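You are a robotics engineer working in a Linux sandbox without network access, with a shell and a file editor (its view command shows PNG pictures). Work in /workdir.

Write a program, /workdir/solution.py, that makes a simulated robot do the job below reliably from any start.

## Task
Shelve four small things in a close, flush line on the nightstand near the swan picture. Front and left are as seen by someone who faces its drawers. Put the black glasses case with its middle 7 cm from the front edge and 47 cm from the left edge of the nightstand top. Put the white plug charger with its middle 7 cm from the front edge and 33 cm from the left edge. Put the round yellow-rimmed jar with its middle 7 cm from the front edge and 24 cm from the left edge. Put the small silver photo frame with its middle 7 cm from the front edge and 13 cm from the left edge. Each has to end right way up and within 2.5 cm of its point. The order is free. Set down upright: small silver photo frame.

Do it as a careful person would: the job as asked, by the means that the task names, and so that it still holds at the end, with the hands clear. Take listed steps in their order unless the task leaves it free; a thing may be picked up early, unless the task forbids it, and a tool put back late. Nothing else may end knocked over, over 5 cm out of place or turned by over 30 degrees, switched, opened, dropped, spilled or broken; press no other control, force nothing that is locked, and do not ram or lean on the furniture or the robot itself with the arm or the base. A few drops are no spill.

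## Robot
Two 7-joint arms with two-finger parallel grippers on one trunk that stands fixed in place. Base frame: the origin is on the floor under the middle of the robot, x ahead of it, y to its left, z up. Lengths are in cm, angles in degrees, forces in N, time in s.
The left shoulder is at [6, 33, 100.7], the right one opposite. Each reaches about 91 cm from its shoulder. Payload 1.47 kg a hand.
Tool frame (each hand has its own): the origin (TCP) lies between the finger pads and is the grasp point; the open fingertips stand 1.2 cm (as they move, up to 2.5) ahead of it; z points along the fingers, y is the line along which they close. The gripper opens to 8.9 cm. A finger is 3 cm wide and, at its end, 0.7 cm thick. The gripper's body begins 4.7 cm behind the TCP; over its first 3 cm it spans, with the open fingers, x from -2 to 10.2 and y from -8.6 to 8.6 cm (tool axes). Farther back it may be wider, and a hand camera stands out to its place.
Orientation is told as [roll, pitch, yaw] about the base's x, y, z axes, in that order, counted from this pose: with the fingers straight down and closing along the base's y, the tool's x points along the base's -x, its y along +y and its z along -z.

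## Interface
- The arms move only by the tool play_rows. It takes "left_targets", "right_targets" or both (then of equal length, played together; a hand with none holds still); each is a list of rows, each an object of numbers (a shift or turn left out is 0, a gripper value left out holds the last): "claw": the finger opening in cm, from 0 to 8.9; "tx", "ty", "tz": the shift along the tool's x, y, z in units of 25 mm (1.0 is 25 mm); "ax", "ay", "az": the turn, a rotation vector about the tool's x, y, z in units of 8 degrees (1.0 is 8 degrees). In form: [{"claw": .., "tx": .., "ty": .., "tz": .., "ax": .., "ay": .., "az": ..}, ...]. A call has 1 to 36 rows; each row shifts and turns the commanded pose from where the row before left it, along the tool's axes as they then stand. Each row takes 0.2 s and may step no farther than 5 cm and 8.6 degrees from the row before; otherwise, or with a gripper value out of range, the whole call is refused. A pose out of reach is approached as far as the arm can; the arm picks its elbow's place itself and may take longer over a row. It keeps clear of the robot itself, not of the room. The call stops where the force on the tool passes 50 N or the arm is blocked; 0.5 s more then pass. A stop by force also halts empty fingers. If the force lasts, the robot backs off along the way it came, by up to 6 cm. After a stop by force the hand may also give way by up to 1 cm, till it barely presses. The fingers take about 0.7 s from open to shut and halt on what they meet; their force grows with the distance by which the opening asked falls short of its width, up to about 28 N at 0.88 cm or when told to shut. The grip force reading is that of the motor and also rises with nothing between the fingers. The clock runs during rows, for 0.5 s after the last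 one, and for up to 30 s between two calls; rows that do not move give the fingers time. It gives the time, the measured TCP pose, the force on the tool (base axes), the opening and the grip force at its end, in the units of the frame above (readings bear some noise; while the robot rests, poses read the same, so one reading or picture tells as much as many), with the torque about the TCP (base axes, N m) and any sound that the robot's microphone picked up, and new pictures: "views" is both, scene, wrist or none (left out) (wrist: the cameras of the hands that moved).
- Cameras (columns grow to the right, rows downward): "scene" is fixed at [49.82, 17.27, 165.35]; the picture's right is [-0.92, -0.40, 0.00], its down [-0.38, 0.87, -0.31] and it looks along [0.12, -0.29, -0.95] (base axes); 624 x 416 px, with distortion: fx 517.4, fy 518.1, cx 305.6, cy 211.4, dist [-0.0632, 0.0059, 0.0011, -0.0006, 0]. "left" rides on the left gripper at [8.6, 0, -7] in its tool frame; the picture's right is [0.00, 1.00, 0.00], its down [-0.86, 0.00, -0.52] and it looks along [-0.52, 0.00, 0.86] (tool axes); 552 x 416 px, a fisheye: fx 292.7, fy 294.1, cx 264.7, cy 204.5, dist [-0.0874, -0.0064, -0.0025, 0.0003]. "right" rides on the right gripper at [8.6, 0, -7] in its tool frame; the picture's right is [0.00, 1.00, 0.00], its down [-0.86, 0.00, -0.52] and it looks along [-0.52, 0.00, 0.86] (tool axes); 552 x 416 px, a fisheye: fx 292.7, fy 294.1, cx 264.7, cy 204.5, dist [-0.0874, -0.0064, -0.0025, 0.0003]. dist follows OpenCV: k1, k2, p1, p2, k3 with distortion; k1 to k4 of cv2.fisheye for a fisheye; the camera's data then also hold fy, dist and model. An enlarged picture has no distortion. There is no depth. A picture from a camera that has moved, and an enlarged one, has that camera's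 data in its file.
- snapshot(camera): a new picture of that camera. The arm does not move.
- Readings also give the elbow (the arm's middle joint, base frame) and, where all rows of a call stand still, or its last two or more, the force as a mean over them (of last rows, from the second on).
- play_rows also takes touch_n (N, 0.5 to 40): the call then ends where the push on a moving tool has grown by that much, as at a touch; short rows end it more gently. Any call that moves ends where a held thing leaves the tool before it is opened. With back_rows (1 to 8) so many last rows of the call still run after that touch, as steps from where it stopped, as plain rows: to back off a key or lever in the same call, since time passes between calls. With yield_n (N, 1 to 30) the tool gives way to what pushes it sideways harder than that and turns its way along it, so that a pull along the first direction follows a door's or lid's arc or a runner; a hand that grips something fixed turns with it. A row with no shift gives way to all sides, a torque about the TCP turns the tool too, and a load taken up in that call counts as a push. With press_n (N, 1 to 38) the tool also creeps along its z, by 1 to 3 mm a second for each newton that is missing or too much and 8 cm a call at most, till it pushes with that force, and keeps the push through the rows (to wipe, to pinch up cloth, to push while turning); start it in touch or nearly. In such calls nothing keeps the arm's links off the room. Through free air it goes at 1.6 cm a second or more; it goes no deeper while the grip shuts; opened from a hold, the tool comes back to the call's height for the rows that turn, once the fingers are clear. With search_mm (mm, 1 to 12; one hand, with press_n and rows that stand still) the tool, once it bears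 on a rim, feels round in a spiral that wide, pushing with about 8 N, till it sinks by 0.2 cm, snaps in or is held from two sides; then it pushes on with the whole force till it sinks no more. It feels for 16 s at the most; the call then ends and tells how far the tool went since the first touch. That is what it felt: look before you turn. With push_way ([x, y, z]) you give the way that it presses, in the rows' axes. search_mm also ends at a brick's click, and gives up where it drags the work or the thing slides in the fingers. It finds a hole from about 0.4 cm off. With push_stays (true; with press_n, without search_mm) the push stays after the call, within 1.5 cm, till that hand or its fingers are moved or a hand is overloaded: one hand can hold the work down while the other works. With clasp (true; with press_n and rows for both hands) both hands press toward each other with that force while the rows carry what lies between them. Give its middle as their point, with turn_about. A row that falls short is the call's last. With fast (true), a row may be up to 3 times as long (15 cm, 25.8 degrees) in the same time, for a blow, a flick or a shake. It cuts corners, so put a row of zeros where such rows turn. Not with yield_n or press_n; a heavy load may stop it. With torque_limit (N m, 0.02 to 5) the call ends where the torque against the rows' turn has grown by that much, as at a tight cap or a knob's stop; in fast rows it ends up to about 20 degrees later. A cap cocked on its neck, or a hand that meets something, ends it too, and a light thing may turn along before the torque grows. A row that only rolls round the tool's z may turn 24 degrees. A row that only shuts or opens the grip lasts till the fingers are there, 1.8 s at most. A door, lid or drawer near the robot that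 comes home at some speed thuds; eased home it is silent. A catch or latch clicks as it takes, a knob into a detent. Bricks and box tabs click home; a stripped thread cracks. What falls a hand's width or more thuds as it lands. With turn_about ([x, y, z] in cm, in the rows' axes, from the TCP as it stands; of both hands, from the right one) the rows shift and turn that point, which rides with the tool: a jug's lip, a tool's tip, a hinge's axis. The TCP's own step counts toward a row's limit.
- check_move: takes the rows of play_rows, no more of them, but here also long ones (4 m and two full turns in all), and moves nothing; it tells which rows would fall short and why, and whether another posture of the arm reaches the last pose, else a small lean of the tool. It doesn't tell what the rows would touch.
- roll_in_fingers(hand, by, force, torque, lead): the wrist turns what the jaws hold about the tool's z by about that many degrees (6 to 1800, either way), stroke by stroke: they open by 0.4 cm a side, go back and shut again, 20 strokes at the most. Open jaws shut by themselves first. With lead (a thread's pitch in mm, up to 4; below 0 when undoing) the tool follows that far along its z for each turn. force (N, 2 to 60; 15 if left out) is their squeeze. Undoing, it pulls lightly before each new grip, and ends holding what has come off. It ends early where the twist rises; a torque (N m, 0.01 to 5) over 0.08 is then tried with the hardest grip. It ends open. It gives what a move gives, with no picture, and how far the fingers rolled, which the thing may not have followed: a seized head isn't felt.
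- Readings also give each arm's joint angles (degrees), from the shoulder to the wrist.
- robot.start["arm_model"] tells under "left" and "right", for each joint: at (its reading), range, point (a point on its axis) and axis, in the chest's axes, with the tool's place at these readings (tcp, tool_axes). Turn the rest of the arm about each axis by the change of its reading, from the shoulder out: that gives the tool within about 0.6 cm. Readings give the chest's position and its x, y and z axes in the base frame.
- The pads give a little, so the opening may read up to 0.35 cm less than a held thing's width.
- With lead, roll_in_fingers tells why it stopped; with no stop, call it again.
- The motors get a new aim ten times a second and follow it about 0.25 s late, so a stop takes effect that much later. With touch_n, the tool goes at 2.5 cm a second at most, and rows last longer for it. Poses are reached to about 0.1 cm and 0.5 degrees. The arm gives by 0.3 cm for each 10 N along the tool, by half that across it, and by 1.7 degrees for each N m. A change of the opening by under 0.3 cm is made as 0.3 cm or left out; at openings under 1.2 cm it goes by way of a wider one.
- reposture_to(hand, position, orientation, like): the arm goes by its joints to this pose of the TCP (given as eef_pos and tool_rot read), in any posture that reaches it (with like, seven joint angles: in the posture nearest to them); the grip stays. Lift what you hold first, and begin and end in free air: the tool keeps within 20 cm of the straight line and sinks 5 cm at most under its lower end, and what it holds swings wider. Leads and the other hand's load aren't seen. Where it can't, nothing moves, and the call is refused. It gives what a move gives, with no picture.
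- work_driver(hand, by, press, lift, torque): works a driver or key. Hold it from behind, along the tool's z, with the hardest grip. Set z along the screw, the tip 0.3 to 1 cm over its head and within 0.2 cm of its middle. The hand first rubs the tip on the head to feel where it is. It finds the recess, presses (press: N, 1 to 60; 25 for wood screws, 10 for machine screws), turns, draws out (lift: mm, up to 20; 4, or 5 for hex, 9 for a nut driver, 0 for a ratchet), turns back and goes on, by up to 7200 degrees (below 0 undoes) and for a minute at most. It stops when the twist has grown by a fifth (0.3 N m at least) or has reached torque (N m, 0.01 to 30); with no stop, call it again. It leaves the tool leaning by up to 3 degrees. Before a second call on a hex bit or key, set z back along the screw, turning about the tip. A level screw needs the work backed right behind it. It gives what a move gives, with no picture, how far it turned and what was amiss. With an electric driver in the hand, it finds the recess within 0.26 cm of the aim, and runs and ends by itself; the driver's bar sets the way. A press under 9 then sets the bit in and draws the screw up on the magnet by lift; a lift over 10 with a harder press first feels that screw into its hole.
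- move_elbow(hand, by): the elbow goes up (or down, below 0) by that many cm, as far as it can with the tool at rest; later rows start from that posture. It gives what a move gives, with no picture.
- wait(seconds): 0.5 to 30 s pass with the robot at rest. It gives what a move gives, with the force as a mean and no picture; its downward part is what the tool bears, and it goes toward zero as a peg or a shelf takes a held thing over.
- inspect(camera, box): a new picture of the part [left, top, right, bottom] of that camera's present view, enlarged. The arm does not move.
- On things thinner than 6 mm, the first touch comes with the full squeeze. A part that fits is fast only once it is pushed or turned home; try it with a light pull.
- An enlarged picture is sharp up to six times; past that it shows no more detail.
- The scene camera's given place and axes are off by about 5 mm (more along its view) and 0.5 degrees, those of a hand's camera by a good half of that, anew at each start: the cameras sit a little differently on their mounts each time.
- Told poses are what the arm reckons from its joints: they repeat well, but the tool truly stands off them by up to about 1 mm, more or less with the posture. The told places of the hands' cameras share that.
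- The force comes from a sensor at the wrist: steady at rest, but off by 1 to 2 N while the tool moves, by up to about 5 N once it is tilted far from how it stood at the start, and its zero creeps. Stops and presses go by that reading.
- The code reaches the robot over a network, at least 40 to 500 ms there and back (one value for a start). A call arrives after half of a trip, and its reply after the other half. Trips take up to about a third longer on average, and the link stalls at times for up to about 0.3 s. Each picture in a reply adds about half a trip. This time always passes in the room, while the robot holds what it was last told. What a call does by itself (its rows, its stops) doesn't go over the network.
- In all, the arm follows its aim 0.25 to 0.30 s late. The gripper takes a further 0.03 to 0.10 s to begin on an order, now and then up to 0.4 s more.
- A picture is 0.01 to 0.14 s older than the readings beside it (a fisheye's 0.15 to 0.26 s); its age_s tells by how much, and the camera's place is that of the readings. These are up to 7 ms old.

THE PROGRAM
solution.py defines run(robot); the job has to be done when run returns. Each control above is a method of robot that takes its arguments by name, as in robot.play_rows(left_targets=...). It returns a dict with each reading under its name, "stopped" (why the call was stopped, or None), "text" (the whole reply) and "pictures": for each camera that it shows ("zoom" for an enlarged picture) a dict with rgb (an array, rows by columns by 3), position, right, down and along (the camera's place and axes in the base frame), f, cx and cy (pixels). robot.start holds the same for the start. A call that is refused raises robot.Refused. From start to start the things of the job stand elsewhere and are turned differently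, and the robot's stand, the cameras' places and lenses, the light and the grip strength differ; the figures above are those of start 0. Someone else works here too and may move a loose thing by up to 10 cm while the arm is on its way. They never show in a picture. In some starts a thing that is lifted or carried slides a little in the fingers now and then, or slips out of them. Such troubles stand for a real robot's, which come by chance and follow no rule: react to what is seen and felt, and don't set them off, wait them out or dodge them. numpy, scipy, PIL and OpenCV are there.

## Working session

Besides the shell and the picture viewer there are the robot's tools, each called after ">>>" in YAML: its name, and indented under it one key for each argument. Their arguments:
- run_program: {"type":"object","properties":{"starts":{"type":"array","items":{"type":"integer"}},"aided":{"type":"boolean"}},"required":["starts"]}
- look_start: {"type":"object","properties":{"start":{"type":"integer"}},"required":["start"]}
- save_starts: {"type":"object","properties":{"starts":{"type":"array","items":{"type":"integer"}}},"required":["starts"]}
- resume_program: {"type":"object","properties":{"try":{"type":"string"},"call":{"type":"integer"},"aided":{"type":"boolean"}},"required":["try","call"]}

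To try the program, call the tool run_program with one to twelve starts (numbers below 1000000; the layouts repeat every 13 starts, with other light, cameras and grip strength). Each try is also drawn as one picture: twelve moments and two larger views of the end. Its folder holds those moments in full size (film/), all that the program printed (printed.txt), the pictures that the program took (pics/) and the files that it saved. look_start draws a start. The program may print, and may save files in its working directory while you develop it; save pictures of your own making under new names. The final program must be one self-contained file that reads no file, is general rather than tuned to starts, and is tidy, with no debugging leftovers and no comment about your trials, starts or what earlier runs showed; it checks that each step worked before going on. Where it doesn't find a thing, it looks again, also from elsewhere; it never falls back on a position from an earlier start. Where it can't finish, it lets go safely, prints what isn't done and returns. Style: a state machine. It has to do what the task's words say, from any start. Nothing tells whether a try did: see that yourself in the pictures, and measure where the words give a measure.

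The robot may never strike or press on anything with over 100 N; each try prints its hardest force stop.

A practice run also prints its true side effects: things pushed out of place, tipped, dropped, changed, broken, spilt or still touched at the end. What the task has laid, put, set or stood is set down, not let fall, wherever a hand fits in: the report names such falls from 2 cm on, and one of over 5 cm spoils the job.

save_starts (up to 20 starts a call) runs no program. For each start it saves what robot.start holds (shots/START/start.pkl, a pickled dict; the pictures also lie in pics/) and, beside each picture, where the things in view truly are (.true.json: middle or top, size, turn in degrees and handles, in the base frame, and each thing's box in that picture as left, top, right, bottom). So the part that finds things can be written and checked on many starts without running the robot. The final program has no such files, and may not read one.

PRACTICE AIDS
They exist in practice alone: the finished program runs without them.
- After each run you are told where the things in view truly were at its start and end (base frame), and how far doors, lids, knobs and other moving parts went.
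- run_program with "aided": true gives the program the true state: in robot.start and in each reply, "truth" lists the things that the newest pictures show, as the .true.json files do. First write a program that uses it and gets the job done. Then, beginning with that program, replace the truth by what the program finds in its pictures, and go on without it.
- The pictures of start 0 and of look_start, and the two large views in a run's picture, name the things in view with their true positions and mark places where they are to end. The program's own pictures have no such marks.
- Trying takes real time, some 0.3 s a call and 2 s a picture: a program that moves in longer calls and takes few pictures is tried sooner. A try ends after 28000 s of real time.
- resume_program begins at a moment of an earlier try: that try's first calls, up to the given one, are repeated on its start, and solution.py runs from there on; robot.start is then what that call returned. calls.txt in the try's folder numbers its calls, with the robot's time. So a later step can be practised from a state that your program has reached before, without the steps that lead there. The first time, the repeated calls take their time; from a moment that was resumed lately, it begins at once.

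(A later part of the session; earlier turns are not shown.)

>>> run_program:
  starts: [150,151,152,153,154,155,156,157,158,159,160,162]

```text
start 150: the program ran to its end; ended at 269 s after 92 calls; force stops 0; side effects: none; picture: runs/021_start150/film.png
truly, at the start (base frame, cm): glasses case middle [76.2, -20.1, 74.0], turned 0.0 degrees; left nightstand top top [60.0, -20.0, 72.0], turned -90.0 degrees; plug charger middle [58.0, 11.0, 73.2], turned -90.0 degrees; body butter jar middle [75.0, 9.0, 74.5], turned -90.0 degrees; small silver photo frame middle [71.6, -5.4, 77.7], turned -178.0 degrees; left bedside lamp middle [77.5, -40.5, 92.4], turned -90.0 degrees; lid middle [75.0, 9.0, 76.8], turned -90.0 degrees; pink album middle [75.5, -40.5, 73.5], turned -90.0 degrees; left felt-lined drawer middle [68.3, -20.0, 64.1], slid to 0.0 (shut 0.0, open 27.0)
truly, at the end (base frame, cm): glasses case middle [58.4, -29.5, 74.0], turned 84.0 degrees; left nightstand top top [60.0, -20.0, 72.0], turned -90.0 degrees; plug charger middle [58.1, -15.7, 73.2], turned -90.0 degrees; body butter jar middle [58.2, -6.9, 74.5], turned -91.0 degrees; small silver photo frame middle [58.1, 4.2, 77.7], turned -90.0 degrees; lid middle [58.2, -6.9, 76.8], turned -91.0 degrees
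truly, parts that move: left felt-lined drawer slides from 0 (shut) to 270 (open) mm: 0 at the start, 0 to 0 on the way, 0 at the end; left pull-out tray slides from 0 (shut) to 260 (open) mm: 0 at the start, 0 to 0 on the way, 0 at the end; upper left bedside drawer slides from 0 (shut) to 300 (open) mm: 0 at the start, 0 to 0 on the way, 0 at the end
  28.5 s  right hand takes the plug charger to its point
 105.4 s  left hand takes the jar to its point
 164.3 s  right hand takes the photo frame to its point
 217.5 s  right hand takes the glasses case to its point
 269.1 s  done: the glasses case is 0.6 cm from its point
 269.1 s  done: the plug charger is 0.3 cm from its point
 269.1 s  done: the jar is 0.1 cm from its point
 269.1 s  done: the photo frame is 0.1 cm from its point

start 151: the program ran to its end; ended at 273 s after 91 calls; force stops 0; side effects: none; picture: runs/021_start151/film.png
truly, at the start (base frame, cm): glasses case middle [64.1, -15.6, 74.0], turned 0.0 degrees; left nightstand top top [60.0, -15.0, 72.0], turned -90.0 degrees; plug charger middle [58.0, -3.0, 73.2], turned -90.0 degrees; body butter jar middle [75.0, 14.0, 74.5], turned -90.0 degrees; small silver photo frame middle [74.6, -7.0, 77.7], turned -13.0 degrees; left bedside lamp middle [77.5, -35.5, 92.4], turned -90.0 degrees; pink album middle [75.5, -35.5, 73.5], turned -90.0 degrees; lid middle [75.0, 14.0, 76.8], turned -90.0 degrees; left felt-lined drawer middle [68.3, -15.0, 64.1], slid to 0.0 (shut 0.0, open 27.0)
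truly, at the end (base frame, cm): glasses case middle [57.9, -25.2, 74.0], turned -93.0 degrees; left nightstand top top [60.0, -15.0, 72.0], turned -90.0 degrees; plug charger middle [58.0, -11.2, 73.2], turned -90.0 degrees; body butter jar middle [58.1, -2.4, 74.5], turned -90.0 degrees; small silver photo frame middle [57.9, 8.6, 77.7], turned -90.0 degrees; lid middle [58.1, -2.4, 76.8], turned -90.0 degrees
truly, parts that move: left felt-lined drawer slides from 0 (shut) to 270 (open) mm: 0 at the start, 0 to 0 on the way, 0 at the end; left pull-out tray slides from 0 (shut) to 260 (open) mm: 0 at the start, 0 to 0 on the way, 0 at the end; upper left bedside drawer slides from 0 (shut) to 300 (open) mm: 0 at the start, 0 to 0 on the way, 0 at the end
  34.6 s  right hand takes the glasses case to its point
  99.5 s  left hand takes the plug charger to its point
 156.9 s  left hand takes the jar to its point
 210.9 s  left hand takes the photo frame to its point
 273.0 s  done: the glasses case is 0.6 cm from its point
 273.0 s  done: the plug charger is 0.1 cm from its point
 273.0 s  done: the jar is 0.2 cm from its point
 273.0 s  done: the photo frame is 0.3 cm from its point

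start 152: the program ran to its end; ended at 253 s after 90 calls; force stops 0; side effects: none; picture: runs/021_start152/film.png
truly, at the start (base frame, cm): glasses case middle [62.8, -12.2, 74.0], turned 0.0 degrees; left nightstand top top [65.0, -15.0, 72.0], turned -90.0 degrees; plug charger middle [58.6, 9.6, 73.2], turned -90.0 degrees; body butter jar middle [80.0, 14.0, 74.5], turned -90.0 degrees; small silver photo frame middle [77.6, -4.3, 77.7], turned -89.0 degrees; lid middle [80.0, 14.0, 76.8], turned -90.0 degrees
truly, at the end (base frame, cm): glasses case middle [63.2, -24.7, 74.0], turned 88.0 degrees; left nightstand top top [65.0, -15.0, 72.0], turned -90.0 degrees; plug charger middle [63.0, -10.9, 73.2], turned -90.0 degrees; body butter jar middle [63.1, -1.9, 74.5], turned -134.0 degrees; small silver photo frame middle [63.1, 9.2, 77.7], turned -90.0 degrees
truly, parts that move: left felt-lined drawer slides from 0 (shut) to 270 (open) mm: 0 at the start, 0 to 0 on the way, 0 at the end; left pull-out tray slides from 0 (shut) to 260 (open) mm: 0 at the start, 0 to 0 on the way, 0 at the end; upper left bedside drawer slides from 0 (shut) to 300 (open) mm: 0 at the start, 0 to 0 on the way, 0 at the end
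  30.5 s  right hand takes the glasses case to its point
  89.1 s  right hand takes the plug charger to its point
 145.5 s  left hand takes the jar to its point
 198.7 s  right hand takes the photo frame to its point
 252.7 s  done: the glasses case is 0.5 cm from its point
 252.7 s  done: the plug charger is 0.1 cm from its point
 252.7 s  done: the jar is 0.1 cm from its point
 252.7 s  done: the photo frame is 0.1 cm from its point

start 153: the program ran to its end; ended at 312 s after 104 calls; force stops 0; side effects: none; picture: runs/021_start153/film.png
truly, at the start (base frame, cm): glasses case middle [59.9, -8.2, 74.0], turned 0.0 degrees; left nightstand top top [60.0, -20.0, 72.0], turned -90.0 degrees; plug charger middle [52.1, 5.5, 73.2], turned -90.0 degrees; body butter jar middle [75.0, 9.0, 74.5], turned -90.0 degrees; small silver photo frame middle [79.3, -19.0, 77.7], turned -27.0 degrees; lid middle [75.0, 9.0, 76.8], turned -90.0 degrees
truly, at the end (base frame, cm): glasses case middle [57.9, -30.6, 74.0], turned -91.0 degrees; left nightstand top top [60.0, -20.0, 72.0], turned -90.0 degrees; plug charger middle [57.9, -16.0, 73.2], turned -91.0 degrees; body butter jar middle [57.9, -7.4, 74.5], turned -120.0 degrees; small silver photo frame middle [58.1, 3.9, 77.7], turned -30.0 degrees; lid middle [57.9, -7.4, 76.8], turned -120.0 degrees
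truly, parts that move: left felt-lined drawer slides from 0 (shut) to 270 (open) mm: 0 at the start, 0 to 0 on the way, 0 at the end; left pull-out tray slides from 0 (shut) to 260 (open) mm: 0 at the start, 0 to 0 on the way, 0 at the end; upper left bedside drawer slides from 0 (shut) to 300 (open) mm: 0 at the start, 0 to 0 on the way, 0 at the end
  28.2 s  right hand takes the glasses case to its point
 107.8 s  right hand takes the plug charger to its point
 132.9 s  the plug charger does not show where it was
 154.2 s  right hand takes the plug charger to its point
 209.9 s  left hand takes the jar to its point
 258.1 s  right hand takes the photo frame to its point
 311.7 s  done: the glasses case is 0.4 cm from its point
 311.7 s  done: the plug charger is 0.2 cm from its point
 311.7 s  done: the jar is 0.3 cm from its point
 311.7 s  done: the photo frame is 0.1 cm from its point

start 154: the program ran to its end; ended at 304 s after 111 calls; force stops 0; side effects: none; picture: runs/021_start154/film.png
truly, at the start (base frame, cm): glasses case middle [77.6, -15.5, 74.0], turned 0.0 degrees; left nightstand top top [60.0, -15.0, 72.0], turned -90.0 degrees; plug charger middle [55.2, 5.5, 73.2], turned -90.0 degrees; body butter jar middle [75.0, 14.0, 74.5], turned -90.0 degrees; small silver photo frame middle [72.4, 0.5, 77.7], turned 142.0 degrees; lid middle [75.0, 14.0, 76.8], turned -90.0 degrees; left bedside lamp middle [77.5, -35.5, 92.4], turned -90.0 degrees; left felt-lined drawer middle [68.3, -15.0, 64.1], slid to 0.0 (shut 0.0, open 27.0)
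truly, at the end (base frame, cm): glasses case middle [57.9, -25.1, 74.0], turned -95.0 degrees; left nightstand top top [60.0, -15.0, 72.0], turned -90.0 degrees; plug charger middle [58.2, -10.9, 73.2], turned -90.0 degrees; body butter jar middle [58.2, -2.0, 74.5], turned -91.0 degrees; small silver photo frame middle [57.6, 9.3, 77.7], turned -90.0 degrees; lid middle [58.2, -2.0, 76.8], turned -91.0 degrees
truly, parts that move: left felt-lined drawer slides from 0 (shut) to 270 (open) mm: 0 at the start, 0 to 0 on the way, 0 at the end; left pull-out tray slides from 0 (shut) to 260 (open) mm: 0 at the start, 0 to 0 on the way, 0 at the end; upper left bedside drawer slides from 0 (shut) to 300 (open) mm: 0 at the start, 0 to 0 on the way, 0 at the end
  28.6 s  right hand takes the glasses case to its point
  98.9 s  left hand takes the plug charger to its point
 121.2 s  the carry went wrong: stopped in row 7 (left hand): the held thing left the tool; the commanded pose is now the measured one
 143.9 s  left hand takes the plug charger to its point
 200.3 s  left hand takes the jar to its point
 251.3 s  right hand takes the photo frame to its point
 304.2 s  done: the glasses case is 0.2 cm from its point
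 304.2 s  done: the plug charger is 0.1 cm from its point
 304.2 s  done: the jar is 0.1 cm from its point
 304.2 s  done: the photo frame is 0.5 cm from its point

start 155: the program ran to its end; ended at 283 s after 98 calls; force stops 0; side effects: none; picture: runs/021_start155/film.png
truly, at the start (base frame, cm): glasses case middle [61.9, -10.4, 74.0], turned 0.0 degrees; left nightstand top top [60.0, -10.0, 72.0], turned -90.0 degrees; plug charger middle [78.0, 9.6, 73.2], turned -90.0 degrees; body butter jar middle [75.0, 19.0, 74.5], turned -90.0 degrees; small silver photo frame middle [71.5, -0.3, 77.7], turned -82.0 degrees; lid middle [75.0, 19.0, 76.8], turned -90.0 degrees; left bedside lamp middle [77.5, -30.5, 92.4], turned -90.0 degrees
truly, at the end (base frame, cm): glasses case middle [57.8, -19.7, 74.0], turned 89.0 degrees; left nightstand top top [60.0, -10.0, 72.0], turned -90.0 degrees; plug charger middle [58.2, -5.7, 73.2], turned -30.0 degrees; body butter jar middle [58.1, 3.0, 74.5], turned -91.0 degrees; small silver photo frame middle [58.1, 14.0, 77.7], turned -91.0 degrees; lid middle [58.1, 3.0, 76.8], turned -91.0 degrees
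truly, parts that move: left felt-lined drawer slides from 0 (shut) to 270 (open) mm: 0 at the start, 0 to 0 on the way, 0 at the end; left pull-out tray slides from 0 (shut) to 260 (open) mm: 0 at the start, 0 to 0 on the way, 0 at the end; upper left bedside drawer slides from 0 (shut) to 300 (open) mm: 0 at the start, 0 to 0 on the way, 0 at the end
  28.7 s  left hand takes the jar to its point
  90.8 s  right hand takes the glasses case to its point
 146.0 s  left hand takes the photo frame to its point
 159.4 s  the photo frame does not show where it was
 177.6 s  left hand takes the photo frame to its point
 227.6 s  left hand takes the plug charger to its point
 283.4 s  done: the glasses case is 0.5 cm from its point
 283.4 s  done: the plug charger is 0.3 cm from its point
 283.4 s  done: the jar is 0.1 cm from its point
 283.4 s  done: the photo frame is 0.1 cm from its point

start 156: the program ran to its end; ended at 272 s after 91 calls; force stops 0; side effects: none; picture: runs/021_start156/film.png
truly, at the start (base frame, cm): glasses case middle [64.1, -13.7, 74.0], turned 0.0 degrees; left nightstand top top [65.0, -15.0, 72.0], turned -90.0 degrees; plug charger middle [58.3, -0.6, 73.2], turned -90.0 degrees; body butter jar middle [80.0, 14.0, 74.5], turned -90.0 degrees; small silver photo frame middle [75.0, 0.3, 77.7], turned 137.0 degrees; lid middle [80.0, 14.0, 76.8], turned -90.0 degrees
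truly, at the end (base frame, cm): glasses case middle [63.0, -24.7, 74.0], turned 89.0 degrees; left nightstand top top [65.0, -15.0, 72.0], turned -90.0 degrees; plug charger middle [62.9, -10.9, 73.2], turned -90.0 degrees; body butter jar middle [63.0, -1.7, 74.5], turned -30.0 degrees; small silver photo frame middle [62.8, 9.2, 77.7], turned -105.0 degrees
truly, parts that move: left felt-lined drawer slides from 0 (shut) to 270 (open) mm: 0 at the start, 0 to 0 on the way, 0 at the end; left pull-out tray slides from 0 (shut) to 260 (open) mm: 0 at the start, 0 to 0 on the way, 0 at the end; upper left bedside drawer slides from 0 (shut) to 300 (open) mm: 0 at the start, 0 to 0 on the way, 0 at the end
  32.3 s  right hand takes the glasses case to its point
  90.6 s  right hand takes the plug charger to its point
 144.4 s  left hand takes the photo frame to its point
 217.8 s  left hand takes the jar to its point
 271.5 s  done: the glasses case is 0.4 cm from its point
 271.5 s  done: the plug charger is 0.2 cm from its point
 271.5 s  done: the jar is 0.3 cm from its point
 271.5 s  done: the photo frame is 0.2 cm from its point

start 157: the program ran to its end; ended at 290 s after 91 calls; force stops 0; side effects: none; picture: runs/021_start157/film.png
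truly, at the start (base frame, cm): glasses case middle [74.2, -21.3, 74.0], turned 0.0 degrees; left nightstand top top [65.0, -20.0, 72.0], turned -90.0 degrees; plug charger middle [78.9, -0.7, 73.2], turned -90.0 degrees; body butter jar middle [80.0, 9.0, 74.5], turned -90.0 degrees; small silver photo frame middle [75.9, -13.1, 77.7], turned -6.0 degrees; lid middle [80.0, 9.0, 76.8], turned -90.0 degrees
truly, at the end (base frame, cm): glasses case middle [63.0, -30.2, 74.0], turned -90.0 degrees; left nightstand top top [65.0, -20.0, 72.0], turned -90.0 degrees; plug charger middle [63.1, -16.2, 73.2], turned -91.0 degrees; body butter jar middle [63.1, -7.0, 74.5], turned -121.0 degrees; small silver photo frame middle [63.2, 3.9, 77.7], turned -31.0 degrees; lid middle [63.1, -7.0, 76.8], turned -121.0 degrees
truly, parts that move: left felt-lined drawer slides from 0 (shut) to 270 (open) mm: 0 at the start, 0 to 0 on the way, 0 at the end; left pull-out tray slides from 0 (shut) to 260 (open) mm: 0 at the start, 0 to 0 on the way, 0 at the end; upper left bedside drawer slides from 0 (shut) to 300 (open) mm: 0 at the start, 0 to 0 on the way, 0 at the end; left lamp switch turns from -12 (shut) to 12 (open) degrees: 12 at the start, 12 to 12 on the way, 12 at the end
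  31.7 s  left hand takes the plug charger to its point
 106.0 s  right hand takes the glasses case to its point
 176.9 s  left hand takes the jar to its point
 233.3 s  right hand takes the photo frame to its point
 289.8 s  done: the glasses case is 0.2 cm from its point
 289.8 s  done: the plug charger is 0.2 cm from its point
 289.8 s  done: the jar is 0.1 cm from its point
 289.8 s  done: the photo frame is 0.1 cm from its point

start 158: the program ran to its end; ended at 347 s after 100 calls; force stops 0; side effects: none; picture: runs/021_start158/film.png
truly, at the start (base frame, cm): glasses case middle [65.1, -7.9, 74.0], turned 0.0 degrees; left nightstand top top [65.0, -15.0, 72.0], turned -90.0 degrees; plug charger middle [58.0, 18.4, 73.2], turned -90.0 degrees; body butter jar middle [80.0, 14.0, 74.5], turned -90.0 degrees; small silver photo frame middle [85.4, -11.8, 77.7], turned -27.0 degrees; lid middle [80.0, 14.0, 76.8], turned -90.0 degrees
truly, at the end (base frame, cm): glasses case middle [63.0, -25.2, 74.0], turned -90.0 degrees; left nightstand top top [65.0, -15.0, 72.0], turned -90.0 degrees; plug charger middle [62.8, -11.1, 73.2], turned -90.0 degrees; body butter jar middle [63.0, -2.1, 74.5], turned -135.0 degrees; small silver photo frame middle [63.2, 9.0, 77.7], turned 0.0 degrees
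truly, parts that move: left felt-lined drawer slides from 0 (shut) to 270 (open) mm: 0 at the start, 0 to 0 on the way, 0 at the end; left pull-out tray slides from 0 (shut) to 260 (open) mm: 0 at the start, 0 to 0 on the way, 0 at the end; upper left bedside drawer slides from 0 (shut) to 300 (open) mm: 0 at the start, 0 to 0 on the way, 0 at the end
  31.6 s  right hand takes the glasses case to its point
  60.1 s  the glasses case does not show where it was
  78.9 s  right hand takes the glasses case to its point
 158.9 s  left hand takes the plug charger to its point
 228.6 s  left hand takes the jar to its point
 289.1 s  right hand takes the photo frame to its point
 347.2 s  done: the glasses case is 0.0 cm from its point
 347.2 s  done: the plug charger is 0.1 cm from its point
 347.2 s  done: the jar is 0.0 cm from its point
 347.2 s  done: the photo frame is 0.3 cm from its point

start 159: the program ran to its end; ended at 255 s after 91 calls; force stops 0; side effects: none; picture: runs/021_start159/film.png
truly, at the start (base frame, cm): glasses case middle [57.0, -7.4, 74.0], turned 0.0 degrees; left nightstand top top [60.0, -10.0, 72.0], turned -90.0 degrees; plug charger middle [64.3, 20.6, 73.2], turned -90.0 degrees; body butter jar middle [75.0, 19.0, 74.5], turned -90.0 degrees; small silver photo frame middle [77.1, -1.0, 77.7], turned 93.0 degrees; left bedside lamp middle [77.5, -30.5, 92.4], turned -90.0 degrees; lid middle [75.0, 19.0, 76.8], turned -90.0 degrees; pink album middle [75.5, -30.5, 73.5], turned -90.0 degrees; left felt-lined drawer middle [68.3, -10.0, 64.1], slid to 0.0 (shut 0.0, open 27.0); left lamp switch middle [84.2, -34.4, 80.1], turned to 12.0 degrees (shut -12.0, open 12.0); left pull-out tray middle [72.8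, -10.0, 58.3], slid to 0.0 (shut 0.0, open 26.0)
truly, at the end (base frame, cm): glasses case middle [58.1, -19.9, 74.0], turned 92.0 degrees; left nightstand top top [60.0, -10.0, 72.0], turned -90.0 degrees; plug charger middle [58.1, -6.0, 73.2], turned -90.0 degrees; body butter jar middle [58.2, 2.8, 74.5], turned -90.0 degrees; small silver photo frame middle [58.1, 14.1, 77.7], turned -90.0 degrees; lid middle [58.2, 2.8, 76.8], turned -90.0 degrees
truly, parts that move: left felt-lined drawer slides from 0 (shut) to 270 (open) mm: 0 at the start, 0 to 0 on the way, 0 at the end; left lamp switch turns from -12 (shut) to 12 (open) degrees: 12 at the start, 12 to 12 on the way, 12 at the end; left pull-out tray slides from 0 (shut) to 260 (open) mm: 0 at the start, 0 to 0 on the way, 0 at the end; upper left bedside drawer slides from 0 (shut) to 300 (open) mm: 0 at the start, 0 to 0 on the way, 0 at the end
  28.2 s  right hand takes the glasses case to its point
  88.6 s  left hand takes the plug charger to its point
 145.5 s  left hand takes the jar to its point
 195.3 s  left hand takes the photo frame to its point
 255.1 s  done: the glasses case is 0.2 cm from its point
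 255.1 s  done: the plug charger is 0.1 cm from its point
 255.1 s  done: the jar is 0.2 cm from its point
 255.1 s  done: the photo frame is 0.1 cm from its point

start 160: the program ran to its end; ended at 276 s after 90 calls; force stops 0; side effects: none; picture: runs/021_start160/film.png
truly, at the start (base frame, cm): glasses case middle [56.9, -7.8, 74.0], turned 0.0 degrees; left nightstand top top [60.0, -20.0, 72.0], turned -90.0 degrees; plug charger middle [63.0, 14.6, 73.2], turned -90.0 degrees; body butter jar middle [75.0, 9.0, 74.5], turned -90.0 degrees; small silver photo frame middle [72.1, -10.5, 77.7], turned -166.0 degrees; left bedside lamp middle [77.5, -40.5, 92.4], turned -90.0 degrees; pink album middle [75.5, -40.5, 73.5], turned -90.0 degrees; lid middle [75.0, 9.0, 76.8], turned -90.0 degrees; left felt-lined drawer middle [68.3, -20.0, 64.1], slid to 0.0 (shut 0.0, open 27.0)
truly, at the end (base frame, cm): glasses case middle [58.1, -30.0, 74.0], turned 90.0 degrees; left nightstand top top [60.0, -20.0, 72.0], turned -90.0 degrees; plug charger middle [58.2, -15.9, 73.2], turned -90.0 degrees; body butter jar middle [58.4, -7.1, 74.5], turned -120.0 degrees; small silver photo frame middle [58.3, 4.1, 77.7], turned -90.0 degrees; lid middle [58.4, -7.1, 76.8], turned -120.0 degrees
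truly, parts that move: left felt-lined drawer slides from 0 (shut) to 270 (open) mm: 0 at the start, 0 to 0 on the way, 0 at the end; left pull-out tray slides from 0 (shut) to 260 (open) mm: 0 at the start, 0 to 0 on the way, 0 at the end; upper left bedside drawer slides from 0 (shut) to 300 (open) mm: 0 at the start, 0 to 0 on the way, 0 at the end
  28.9 s  right hand takes the glasses case to its point
 103.8 s  left hand takes the plug charger to its point
 170.5 s  left hand takes the jar to its point
 223.1 s  right hand takes the photo frame to its point
 276.4 s  done: the glasses case is 0.2 cm from its point
 276.4 s  done: the plug charger is 0.1 cm from its point
 276.4 s  done: the jar is 0.2 cm from its point
 276.4 s  done: the photo frame is 0.1 cm from its point

start 162: the program ran to its end; ended at 272 s after 90 calls; force stops 0; side effects: none; picture: runs/021_start162/film.png
truly, at the start (base frame, cm): glasses case middle [69.3, -16.4, 74.0], turned 0.0 degrees; left nightstand top top [60.0, -15.0, 72.0], turned -90.0 degrees; plug charger middle [58.8, -0.2, 73.2], turned -90.0 degrees; body butter jar middle [75.0, 14.0, 74.5], turned -90.0 degrees; small silver photo frame middle [69.4, -5.8, 77.7], turned -77.0 degrees; lid middle [75.0, 14.0, 76.8], turned -90.0 degrees; left bedside lamp middle [77.5, -35.5, 92.4], turned -90.0 degrees; small glass pot middle [85.0, 3.5, 75.7], turned -90.0 degrees
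truly, at the end (base frame, cm): glasses case middle [57.8, -25.1, 74.0], turned -93.0 degrees; left nightstand top top [60.0, -15.0, 72.0], turned -90.0 degrees; plug charger middle [58.1, -11.0, 73.2], turned -90.0 degrees; body butter jar middle [58.1, -2.2, 74.5], turned -90.0 degrees; small silver photo frame middle [57.9, 8.9, 77.7], turned -90.0 degrees; lid middle [58.1, -2.2, 76.8], turned -90.0 degrees
truly, parts that move: left felt-lined drawer slides from 0 (shut) to 270 (open) mm: 0 at the start, 0 to 0 on the way, 0 at the end; left pull-out tray slides from 0 (shut) to 260 (open) mm: 0 at the start, 0 to 0 on the way, 0 at the end; upper left bedside drawer slides from 0 (shut) to 300 (open) mm: 0 at the start, 0 to 0 on the way, 0 at the end
  30.4 s  left hand takes the plug charger to its point
  92.5 s  left hand takes the jar to its point
 148.2 s  left hand takes the photo frame to its point
 200.5 s  left hand takes the glasses case to its point
 272.4 s  done: the glasses case is 0.3 cm from its point
 272.4 s  done: the plug charger is 0.1 cm from its point
 272.4 s  done: the jar is 0.2 cm from its point
 272.4 s  done: the photo frame is 0.2 cm from its point
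```

View /workdir/runs/021_start150/film.png

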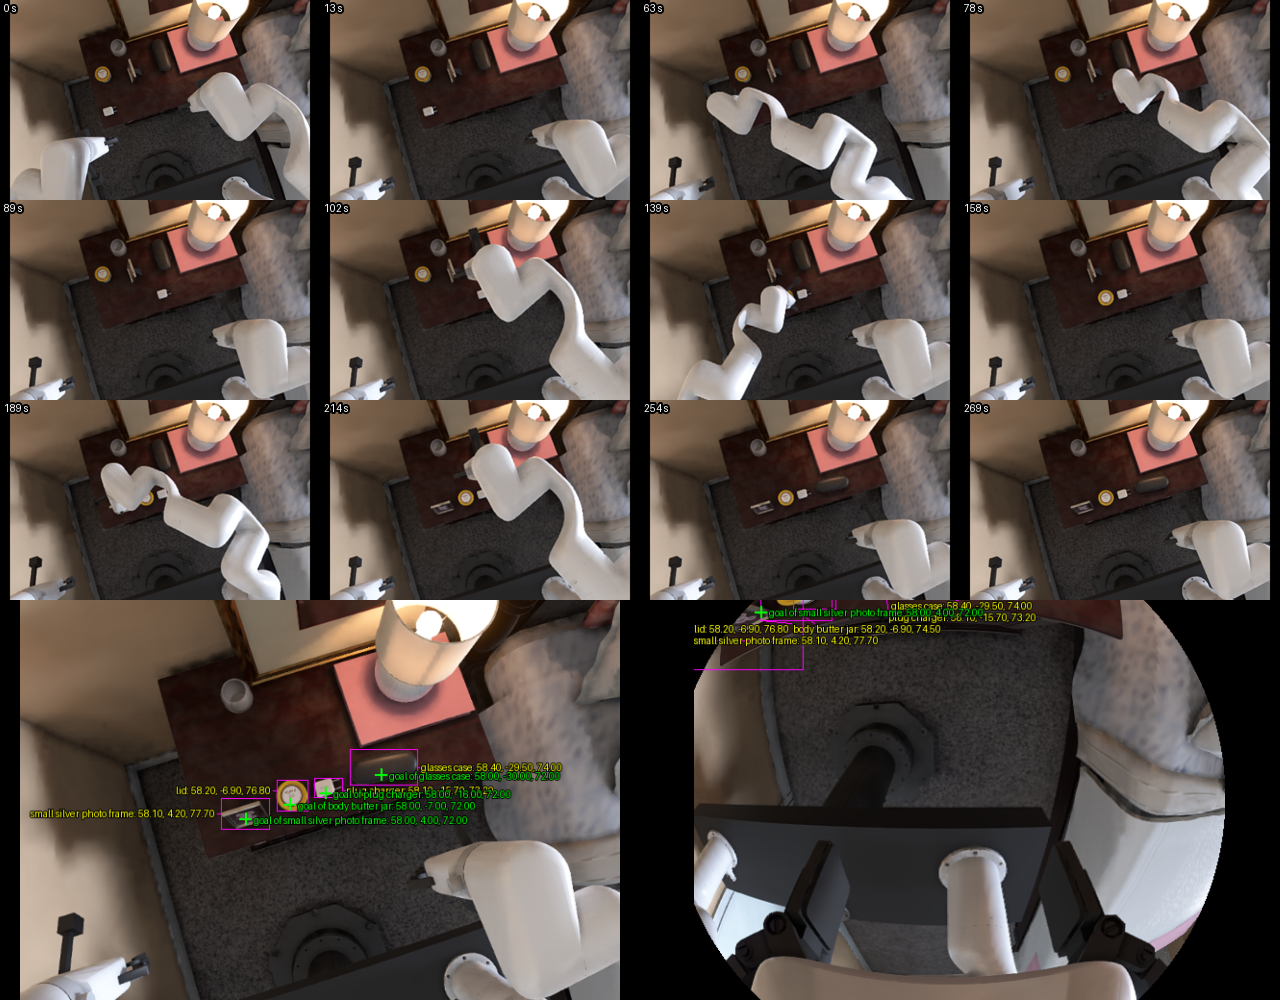

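>>> run_program:
  starts: [161,163,164,165,166,167,168,169,170,171,172,173]

```text
start 161: the program ran to its end; ended at 290 s after 98 calls; force stops 0; side effects: none; picture: runs/022_start161/film.png
truly, at the start (base frame, cm): glasses case middle [65.8, -14.9, 74.0], turned 0.0 degrees; left nightstand top top [60.0, -15.0, 72.0], turned -90.0 degrees; plug charger middle [57.1, 9.4, 73.2], turned -90.0 degrees; body butter jar middle [75.0, 14.0, 74.5], turned -90.0 degrees; small silver photo frame middle [74.0, -5.7, 77.7], turned -76.0 degrees; left bedside lamp middle [77.5, -35.5, 92.4], turned -90.0 degrees; lid middle [75.0, 14.0, 76.8], turned -90.0 degrees; pink album middle [75.5, -35.5, 73.5], turned -90.0 degrees; left felt-lined drawer middle [68.3, -15.0, 64.1], slid to 0.0 (shut 0.0, open 27.0)
truly, at the end (base frame, cm): glasses case middle [57.9, -25.1, 74.0], turned -90.0 degrees; left nightstand top top [60.0, -15.0, 72.0], turned -90.0 degrees; plug charger middle [58.0, -11.1, 73.2], turned -90.0 degrees; body butter jar middle [58.0, -2.2, 74.5], turned -90.0 degrees; small silver photo frame middle [58.0, 8.9, 77.7], turned -90.0 degrees; lid middle [58.0, -2.2, 76.8], turned -90.0 degrees
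truly, parts that move: left felt-lined drawer slides from 0 (shut) to 270 (open) mm: 0 at the start, 0 to 0 on the way, 0 at the end; left pull-out tray slides from 0 (shut) to 260 (open) mm: 0 at the start, 0 to 0 on the way, 0 at the end; upper left bedside drawer slides from 0 (shut) to 300 (open) mm: 0 at the start, 0 to 0 on the way, 0 at the end
  29.1 s  right hand takes the glasses case to its point
  43.0 s  the glasses case does not show where it was
  60.4 s  right hand takes the glasses case to its point
 120.6 s  right hand takes the plug charger to its point
 181.6 s  left hand takes the jar to its point
 237.5 s  left hand takes the photo frame to its point
 289.6 s  done: the glasses case is 0.3 cm from its point
 289.6 s  done: the plug charger is 0.1 cm from its point
 289.6 s  done: the jar is 0.1 cm from its point
 289.6 s  done: the photo frame is 0.0 cm from its point

start 163: the program ran to its end; ended at 282 s after 91 calls; force stops 0; side effects: none; picture: runs/022_start163/film.png
truly, at the start (base frame, cm): glasses case middle [76.2, -20.1, 74.0], turned 0.0 degrees; left nightstand top top [60.0, -20.0, 72.0], turned -90.0 degrees; plug charger middle [58.0, 11.0, 73.2], turned -90.0 degrees; body butter jar middle [75.0, 9.0, 74.5], turned -90.0 degrees; small silver photo frame middle [71.6, -5.4, 77.7], turned -178.0 degrees; lid middle [75.0, 9.0, 76.8], turned -90.0 degrees; left bedside lamp middle [77.5, -40.5, 92.4], turned -90.0 degrees
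truly, at the end (base frame, cm): glasses case middle [58.1, -29.9, 74.0], turned 86.0 degrees; left nightstand top top [60.0, -20.0, 72.0], turned -90.0 degrees; plug charger middle [58.0, -16.0, 73.2], turned -90.0 degrees; body butter jar middle [58.2, -7.2, 74.5], turned -105.0 degrees; small silver photo frame middle [57.9, 4.1, 77.7], turned -90.0 degrees; lid middle [58.2, -7.2, 76.8], turned -105.0 degrees
truly, parts that move: left felt-lined drawer slides from 0 (shut) to 270 (open) mm: 0 at the start, 0 to 0 on the way, 0 at the end; left pull-out tray slides from 0 (shut) to 260 (open) mm: 0 at the start, 0 to 0 on the way, 0 at the end; upper left bedside drawer slides from 0 (shut) to 300 (open) mm: 0 at the start, 0 to 0 on the way, 0 at the end
  30.2 s  right hand takes the plug charger to its point
 110.7 s  left hand takes the jar to its point
 171.1 s  right hand takes the photo frame to its point
 227.4 s  right hand takes the glasses case to its point
 281.6 s  done: the glasses case is 0.3 cm from its point
 281.6 s  done: the plug charger is 0.1 cm from its point
 281.6 s  done: the jar is 0.1 cm from its point
 281.6 s  done: the photo frame is 0.2 cm from its point

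start 164: the program ran to its end; ended at 264 s after 89 calls; force stops 0; side effects: none; picture: runs/022_start164/film.png
truly, at the start (base frame, cm): glasses case middle [64.1, -15.6, 74.0], turned 0.0 degrees; left nightstand top top [60.0, -15.0, 72.0], turned -90.0 degrees; plug charger middle [58.0, -3.0, 73.2], turned -90.0 degrees; body butter jar middle [75.0, 14.0, 74.5], turned -90.0 degrees; small silver photo frame middle [74.6, -7.0, 77.7], turned -13.0 degrees; lid middle [75.0, 14.0, 76.8], turned -90.0 degrees
truly, at the end (base frame, cm): glasses case middle [58.1, -24.6, 74.0], turned 89.0 degrees; left nightstand top top [60.0, -15.0, 72.0], turned -90.0 degrees; plug charger middle [58.0, -10.9, 73.2], turned -90.0 degrees; body butter jar middle [58.1, -2.0, 74.5], turned -91.0 degrees; small silver photo frame middle [57.8, 8.9, 77.7], turned -90.0 degrees; lid middle [58.1, -2.0, 76.8], turned -91.0 degrees
truly, parts that move: left felt-lined drawer slides from 0 (shut) to 270 (open) mm: 0 at the start, 0 to 0 on the way, 0 at the end; left pull-out tray slides from 0 (shut) to 260 (open) mm: 0 at the start, 0 to 0 on the way, 0 at the end; upper left bedside drawer slides from 0 (shut) to 300 (open) mm: 0 at the start, 0 to 0 on the way, 0 at the end
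  31.1 s  right hand takes the glasses case to its point
  92.4 s  left hand takes the plug charger to its point
 148.6 s  left hand takes the jar to its point
 202.5 s  left hand takes the photo frame to its point
 263.6 s  done: the glasses case is 0.6 cm from its point
 263.6 s  done: the plug charger is 0.1 cm from its point
 263.6 s  done: the jar is 0.1 cm from its point
 263.6 s  done: the photo frame is 0.3 cm from its point

start 165: the program ran to its end; ended at 345 s after 107 calls; force stops 0; side effects: none; picture: runs/022_start165/film.png
truly, at the start (base frame, cm): glasses case middle [62.8, -12.2, 74.0], turned 0.0 degrees; left nightstand top top [65.0, -15.0, 72.0], turned -90.0 degrees; plug charger middle [58.6, 9.6, 73.2], turned -90.0 degrees; body butter jar middle [80.0, 14.0, 74.5], turned -90.0 degrees; small silver photo frame middle [77.6, -4.3, 77.7], turned -89.0 degrees; lid middle [80.0, 14.0, 76.8], turned -90.0 degrees
truly, at the end (base frame, cm): glasses case middle [63.0, -25.1, 74.0], turned -91.0 degrees; left nightstand top top [65.0, -15.0, 72.0], turned -90.0 degrees; plug charger middle [63.1, -11.1, 73.2], turned -90.0 degrees; body butter jar middle [63.0, -2.1, 74.5], turned -135.0 degrees; small silver photo frame middle [63.1, 8.9, 77.7], turned -90.0 degrees
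truly, parts that move: left felt-lined drawer slides from 0 (shut) to 270 (open) mm: 0 at the start, 0 to 0 on the way, 0 at the end; left pull-out tray slides from 0 (shut) to 260 (open) mm: 0 at the start, 0 to 0 on the way, 0 at the end; upper left bedside drawer slides from 0 (shut) to 300 (open) mm: 0 at the start, 0 to 0 on the way, 0 at the end
  34.2 s  right hand takes the glasses case to its point
 110.5 s  right hand takes the plug charger to its point
 137.5 s  the plug charger does not show where it was
 163.3 s  right hand takes the plug charger to its point
 228.7 s  left hand takes the jar to its point
 286.8 s  right hand takes the photo frame to its point
 344.7 s  done: the glasses case is 0.3 cm from its point
 344.7 s  done: the plug charger is 0.1 cm from its point
 344.7 s  done: the jar is 0.1 cm from its point
 344.7 s  done: the photo frame is 0.1 cm from its point

start 166: the program ran to its end; ended at 291 s after 89 calls; force stops 0; side effects: none; picture: runs/022_start166/film.png
truly, at the start (base frame, cm): glasses case middle [59.9, -8.2, 74.0], turned 0.0 degrees; left nightstand top top [60.0, -20.0, 72.0], turned -90.0 degrees; plug charger middle [52.1, 5.5, 73.2], turned -90.0 degrees; body butter jar middle [75.0, 9.0, 74.5], turned -90.0 degrees; small silver photo frame middle [79.3, -19.0, 77.7], turned -27.0 degrees; lid middle [75.0, 9.0, 76.8], turned -90.0 degrees; left bedside lamp middle [77.5, -40.5, 92.4], turned -90.0 degrees; small glass pot middle [85.0, -1.5, 75.7], turned -90.0 degrees; left felt-lined drawer middle [68.3, -20.0, 64.1], slid to 0.0 (shut 0.0, open 27.0); pink album middle [75.5, -40.5, 73.5], turned -90.0 degrees
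truly, at the end (base frame, cm): glasses case middle [58.0, -30.4, 74.0], turned -89.0 degrees; left nightstand top top [60.0, -20.0, 72.0], turned -90.0 degrees; plug charger middle [57.5, -16.1, 73.2], turned -90.0 degrees; body butter jar middle [58.0, -7.0, 74.5], turned -120.0 degrees; small silver photo frame middle [58.2, 3.7, 77.7], turned -31.0 degrees; lid middle [58.0, -7.0, 76.8], turned -120.0 degrees
truly, parts that move: left felt-lined drawer slides from 0 (shut) to 270 (open) mm: 0 at the start, 0 to 0 on the way, 0 at the end; left pull-out tray slides from 0 (shut) to 260 (open) mm: 0 at the start, 0 to 0 on the way, 0 at the end; upper left bedside drawer slides from 0 (shut) to 300 (open) mm: 0 at the start, 0 to 0 on the way, 0 at the end
  32.2 s  right hand takes the glasses case to its point
 118.5 s  right hand takes the plug charger to its point
 155.1 s  the plug charger slipped as it was set down
 179.8 s  left hand takes the jar to its point
 233.3 s  right hand takes the photo frame to its point
 291.3 s  done: the glasses case is 0.2 cm from its point
 291.3 s  done: the plug charger is 0.5 cm from its point
 291.3 s  done: the jar is 0.2 cm from its point
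 291.3 s  done: the photo frame is 0.3 cm from its point

start 167: the program ran to its end; ended at 264 s after 93 calls; force stops 0; side effects: none; picture: runs/022_start167/film.png
truly, at the start (base frame, cm): glasses case middle [77.6, -15.5, 74.0], turned 0.0 degrees; left nightstand top top [60.0, -15.0, 72.0], turned -90.0 degrees; plug charger middle [55.2, 5.5, 73.2], turned -90.0 degrees; body butter jar middle [75.0, 14.0, 74.5], turned -90.0 degrees; small silver photo frame middle [72.4, 0.5, 77.7], turned 142.0 degrees; left bedside lamp middle [77.5, -35.5, 92.4], turned -90.0 degrees; lid middle [75.0, 14.0, 76.8], turned -90.0 degrees; pink album middle [75.5, -35.5, 73.5], turned -90.0 degrees; small glass pot middle [85.0, 3.5, 75.7], turned -90.0 degrees; left tall rose print middle [93.8, -23.5, 120.6], turned -90.0 degrees; left pull-out tray middle [72.8, -15.0, 58.3], slid to 0.0 (shut 0.0, open 26.0)
truly, at the end (base frame, cm): glasses case middle [57.5, -25.6, 74.0], turned -95.0 degrees; left nightstand top top [60.0, -15.0, 72.0], turned -90.0 degrees; plug charger middle [57.8, -11.3, 73.2], turned -90.0 degrees; body butter jar middle [58.0, -2.2, 74.5], turned -91.0 degrees; small silver photo frame middle [57.9, 9.0, 77.7], turned -90.0 degrees; lid middle [58.0, -2.2, 76.8], turned -91.0 degrees
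truly, parts that move: left pull-out tray slides from 0 (shut) to 260 (open) mm: 0 at the start, 0 to 0 on the way, 0 at the end; upper left bedside drawer slides from 0 (shut) to 300 (open) mm: 0 at the start, 0 to 0 on the way, 0 at the end
  33.2 s  right hand takes the plug charger to its point
  94.8 s  right hand takes the glasses case to its point
 159.9 s  left hand takes the jar to its point
 209.8 s  right hand takes the photo frame to its point
 264.2 s  done: the glasses case is 0.5 cm from its point
 264.2 s  done: the plug charger is 0.1 cm from its point
 264.2 s  done: the jar is 0.1 cm from its point
 264.2 s  done: the photo frame is 0.3 cm from its point

start 168: the program ran to its end; ended at 315 s after 105 calls; force stops 0; side effects: none; picture: runs/022_start168/film.png
truly, at the start (base frame, cm): glasses case middle [61.9, -10.4, 74.0], turned 0.0 degrees; left nightstand top top [60.0, -10.0, 72.0], turned -90.0 degrees; plug charger middle [78.0, 9.6, 73.2], turned -90.0 degrees; body butter jar middle [75.0, 19.0, 74.5], turned -90.0 degrees; small silver photo frame middle [71.5, -0.3, 77.7], turned -82.0 degrees; left bedside lamp middle [77.5, -30.5, 92.4], turned -90.0 degrees; pink album middle [75.5, -30.5, 73.5], turned -90.0 degrees; left felt-lined drawer middle [68.3, -10.0, 64.1], slid to 0.0 (shut 0.0, open 27.0); lid middle [75.0, 19.0, 76.8], turned -90.0 degrees; left tall rose print middle [93.8, -18.5, 120.6], turned -90.0 degrees; left pull-out tray middle [72.8, -10.0, 58.3], slid to 0.0 (shut 0.0, open 26.0)
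truly, at the end (base frame, cm): glasses case middle [58.2, -20.0, 74.0], turned -91.0 degrees; left nightstand top top [60.0, -10.0, 72.0], turned -90.0 degrees; plug charger middle [58.1, -6.1, 73.2], turned -31.0 degrees; body butter jar middle [57.9, 3.5, 74.5], turned -92.0 degrees; small silver photo frame middle [58.2, 14.1, 77.7], turned -90.0 degrees; lid middle [57.9, 3.5, 76.8], turned -92.0 degrees
truly, parts that move: left felt-lined drawer slides from 0 (shut) to 270 (open) mm: 0 at the start, 0 to 0 on the way, 0 at the end; left pull-out tray slides from 0 (shut) to 260 (open) mm: 0 at the start, 0 to 0 on the way, 0 at the end; upper left bedside drawer slides from 0 (shut) to 300 (open) mm: 0 at the start, 0 to 0 on the way, 0 at the end
  32.5 s  left hand takes the jar to its point
  95.6 s  right hand takes the glasses case to its point
 158.8 s  left hand takes the photo frame to its point
 216.7 s  left hand takes the plug charger to its point
 234.4 s  the hand met something on its way in
 259.4 s  left hand takes the plug charger to its point
 314.9 s  done: the glasses case is 0.2 cm from its point
 314.9 s  done: the plug charger is 0.1 cm from its point
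 314.9 s  done: the jar is 0.6 cm from its point
 314.9 s  done: the photo frame is 0.2 cm from its point

start 169: the program ran to its end; ended at 294 s after 105 calls; force stops 0; side effects: none; picture: runs/022_start169/film.png
truly, at the start (base frame, cm): glasses case middle [64.1, -13.7, 74.0], turned 0.0 degrees; left nightstand top top [65.0, -15.0, 72.0], turned -90.0 degrees; plug charger middle [58.3, -0.6, 73.2], turned -90.0 degrees; body butter jar middle [80.0, 14.0, 74.5], turned -90.0 degrees; small silver photo frame middle [75.0, 0.3, 77.7], turned 137.0 degrees; lid middle [80.0, 14.0, 76.8], turned -90.0 degrees
truly, at the end (base frame, cm): glasses case middle [62.8, -24.9, 74.0], turned 90.0 degrees; left nightstand top top [65.0, -15.0, 72.0], turned -90.0 degrees; plug charger middle [62.8, -10.9, 73.2], turned -90.0 degrees; body butter jar middle [63.0, -1.7, 74.5], turned -30.0 degrees; small silver photo frame middle [62.8, 9.1, 77.7], turned -105.0 degrees
truly, parts that move: left felt-lined drawer slides from 0 (shut) to 270 (open) mm: 0 at the start, 0 to 0 on the way, 0 at the end; left pull-out tray slides from 0 (shut) to 260 (open) mm: 0 at the start, 0 to 0 on the way, 0 at the end; upper left bedside drawer slides from 0 (shut) to 300 (open) mm: 0 at the start, 0 to 0 on the way, 0 at the end
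  29.2 s  right hand takes the glasses case to its point
  84.5 s  right hand takes the plug charger to its point
 102.4 s  the plug charger does not show where it was
 124.4 s  right hand takes the plug charger to its point
 174.4 s  left hand takes the photo frame to its point
 244.0 s  left hand takes the jar to its point
 293.9 s  done: the glasses case is 0.1 cm from its point
 293.9 s  done: the plug charger is 0.2 cm from its point
 293.9 s  done: the jar is 0.2 cm from its point
 293.9 s  done: the photo frame is 0.1 cm from its point

start 170: the program ran to its end; ended at 336 s after 99 calls; force stops 0; side effects: none; picture: runs/022_start170/film.png
truly, at the start (base frame, cm): glasses case middle [74.2, -21.3, 74.0], turned 0.0 degrees; left nightstand top top [65.0, -20.0, 72.0], turned -90.0 degrees; plug charger middle [78.9, -0.7, 73.2], turned -90.0 degrees; body butter jar middle [80.0, 9.0, 74.5], turned -90.0 degrees; small silver photo frame middle [75.9, -13.1, 77.7], turned -6.0 degrees; lid middle [80.0, 9.0, 76.8], turned -90.0 degrees; left bedside lamp middle [82.5, -40.5, 92.4], turned -90.0 degrees
truly, at the end (base frame, cm): glasses case middle [63.0, -30.3, 74.0], turned -90.0 degrees; left nightstand top top [65.0, -20.0, 72.0], turned -90.0 degrees; plug charger middle [63.3, -16.1, 73.2], turned -92.0 degrees; body butter jar middle [63.1, -7.1, 74.5], turned -121.0 degrees; small silver photo frame middle [63.1, 4.0, 77.7], turned 90.0 degrees; lid middle [63.1, -7.1, 76.8], turned -121.0 degrees
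truly, parts that move: left felt-lined drawer slides from 0 (shut) to 270 (open) mm: 0 at the start, 0 to 0 on the way, 0 at the end; left pull-out tray slides from 0 (shut) to 260 (open) mm: 0 at the start, 0 to 0 on the way, 0 at the end; upper left bedside drawer slides from 0 (shut) to 300 (open) mm: 0 at the start, 0 to 0 on the way, 0 at the end; left lamp switch turns from -12 (shut) to 12 (open) degrees: 12 at the start, 12 to 12 on the way, 12 at the end
  30.2 s  left hand takes the plug charger to its point
 106.2 s  right hand takes the glasses case to its point
 179.8 s  left hand takes the jar to its point
 235.6 s  right hand takes the photo frame to its point
 245.6 s  the photo frame does not show where it was
 268.0 s  right hand takes the photo frame to its point
 335.5 s  done: the glasses case is 0.1 cm from its point
 335.5 s  done: the plug charger is 0.2 cm from its point
 335.5 s  done: the jar is 0.1 cm from its point
 335.5 s  done: the photo frame is 0.2 cm from its point

start 171: the program ran to its end; ended at 364 s after 113 calls; force stops 0; side effects: none; picture: runs/022_start171/film.png
truly, at the start (base frame, cm): glasses case middle [65.1, -7.9, 74.0], turned 0.0 degrees; left nightstand top top [65.0, -15.0, 72.0], turned -90.0 degrees; plug charger middle [58.0, 18.4, 73.2], turned -90.0 degrees; body butter jar middle [80.0, 14.0, 74.5], turned -90.0 degrees; small silver photo frame middle [85.4, -11.8, 77.7], turned -27.0 degrees; left bedside lamp middle [82.5, -35.5, 92.4], turned -90.0 degrees; pink album middle [80.5, -35.5, 73.5], turned -90.0 degrees; left lamp switch middle [89.2, -39.4, 80.1], turned to 12.0 degrees (shut -12.0, open 12.0); left felt-lined drawer middle [73.3, -15.0, 64.1], slid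 to 0.0 (shut 0.0, open 27.0); lid middle [80.0, 14.0, 76.8], turned -90.0 degrees
truly, at the end (base frame, cm): glasses case middle [62.8, -24.8, 74.0], turned 90.0 degrees; left nightstand top top [65.0, -15.0, 72.0], turned -90.0 degrees; plug charger middle [62.9, -11.2, 73.2], turned -90.0 degrees; body butter jar middle [63.0, -2.6, 74.5], turned -136.0 degrees; small silver photo frame middle [63.1, 8.5, 77.7], turned -15.0 degrees
truly, parts that move: left lamp switch turns from -12 (shut) to 12 (open) degrees: 12 at the start, 12 to 12 on the way, 12 at the end; left felt-lined drawer slides from 0 (shut) to 270 (open) mm: 0 at the start, 0 to 0 on the way, 0 at the end; left pull-out tray slides from 0 (shut) to 260 (open) mm: 0 at the start, 0 to 0 on the way, 0 at the end; upper left bedside drawer slides from 0 (shut) to 300 (open) mm: 0 at the start, 0 to 0 on the way, 0 at the end
  32.9 s  right hand takes the glasses case to its point
 105.5 s  left hand takes the plug charger to its point
 139.0 s  the fingers closed to 2.4 cm, not 3.6
 163.7 s  right hand takes the plug charger to its point
 234.1 s  left hand takes the jar to its point
 289.8 s  right hand takes the photo frame to its point
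 348.9 s  looking again for the plug charger
 363.9 s  done: the glasses case is 0.7 cm from its point
 363.9 s  done: the plug charger is 0.1 cm from its point
 363.9 s  done: the jar is 0.3 cm from its point
 363.9 s  done: the photo frame is 0.1 cm from its point

start 172: the program ran to its end; ended at 295 s after 101 calls; force stops 0; side effects: none; picture: runs/022_start172/film.png
truly, at the start (base frame, cm): glasses case middle [57.0, -7.4, 74.0], turned 0.0 degrees; left nightstand top top [60.0, -10.0, 72.0], turned -90.0 degrees; plug charger middle [64.3, 20.6, 73.2], turned -90.0 degrees; body butter jar middle [75.0, 19.0, 74.5], turned -90.0 degrees; small silver photo frame middle [77.1, -1.0, 77.7], turned 93.0 degrees; lid middle [75.0, 19.0, 76.8], turned -90.0 degrees; left bedside lamp middle [77.5, -30.5, 92.4], turned -90.0 degrees
truly, at the end (base frame, cm): glasses case middle [58.1, -20.1, 74.0], turned 93.0 degrees; left nightstand top top [60.0, -10.0, 72.0], turned -90.0 degrees; plug charger middle [58.0, -5.9, 73.2], turned -91.0 degrees; body butter jar middle [58.1, 2.9, 74.5], turned -90.0 degrees; small silver photo frame middle [58.0, 13.9, 77.7], turned -105.0 degrees; lid middle [58.1, 2.9, 76.8], turned -90.0 degrees
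truly, parts that move: left felt-lined drawer slides from 0 (shut) to 270 (open) mm: 0 at the start, 0 to 0 on the way, 0 at the end; left pull-out tray slides from 0 (shut) to 260 (open) mm: 0 at the start, 0 to 0 on the way, 0 at the end; upper left bedside drawer slides from 0 (shut) to 300 (open) mm: 0 at the start, 0 to 0 on the way, 0 at the end
  30.8 s  right hand takes the glasses case to its point
  93.4 s  left hand takes the plug charger to its point
 151.9 s  left hand takes the jar to its point
 202.8 s  left hand takes the photo frame to its point
 211.2 s  the photo frame does not show where it was
 230.1 s  left hand takes the photo frame to its point
 294.6 s  done: the glasses case is 0.2 cm from its point
 294.6 s  done: the plug charger is 0.2 cm from its point
 294.6 s  done: the jar is 0.1 cm from its point
 294.6 s  done: the photo frame is 0.1 cm from its point

start 173: the program ran to its end; ended at 345 s after 104 calls; force stops 0; side effects: none; picture: runs/022_start173/film.png
truly, at the start (base frame, cm): glasses case middle [56.9, -7.8, 74.0], turned 0.0 degrees; left nightstand top top [60.0, -20.0, 72.0], turned -90.0 degrees; plug charger middle [63.0, 14.6, 73.2], turned -90.0 degrees; body butter jar middle [75.0, 9.0, 74.5], turned -90.0 degrees; small silver photo frame middle [72.1, -10.5, 77.7], turned -166.0 degrees; lid middle [75.0, 9.0, 76.8], turned -90.0 degrees
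truly, at the end (base frame, cm): glasses case middle [58.0, -30.0, 74.0], turned 89.0 degrees; left nightstand top top [60.0, -20.0, 72.0], turned -90.0 degrees; plug charger middle [57.9, -16.2, 73.2], turned -91.0 degrees; body butter jar middle [58.0, -7.4, 74.5], turned -121.0 degrees; small silver photo frame middle [57.9, 4.1, 77.7], turned -90.0 degrees; lid middle [58.0, -7.4, 76.8], turned -121.0 degrees
truly, parts that move: left felt-lined drawer slides from 0 (shut) to 270 (open) mm: 0 at the start, 0 to 0 on the way, 0 at the end; left pull-out tray slides from 0 (shut) to 260 (open) mm: 0 at the start, 0 to 0 on the way, 0 at the end; upper left bedside drawer slides from 0 (shut) to 300 (open) mm: 0 at the start, 0 to 0 on the way, 0 at the end
  30.6 s  right hand takes the glasses case to its point
 109.5 s  left hand takes the plug charger to its point
 138.8 s  the hand met something on its way in
 161.4 s  right hand takes the plug charger to its point
 233.3 s  left hand takes the jar to its point
 289.2 s  right hand takes the photo frame to its point
 345.3 s  done: the glasses case is 0.4 cm from its point
 345.3 s  done: the plug charger is 0.2 cm from its point
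 345.3 s  done: the jar is 0.2 cm from its point
 345.3 s  done: the photo frame is 0.5 cm from its point
```

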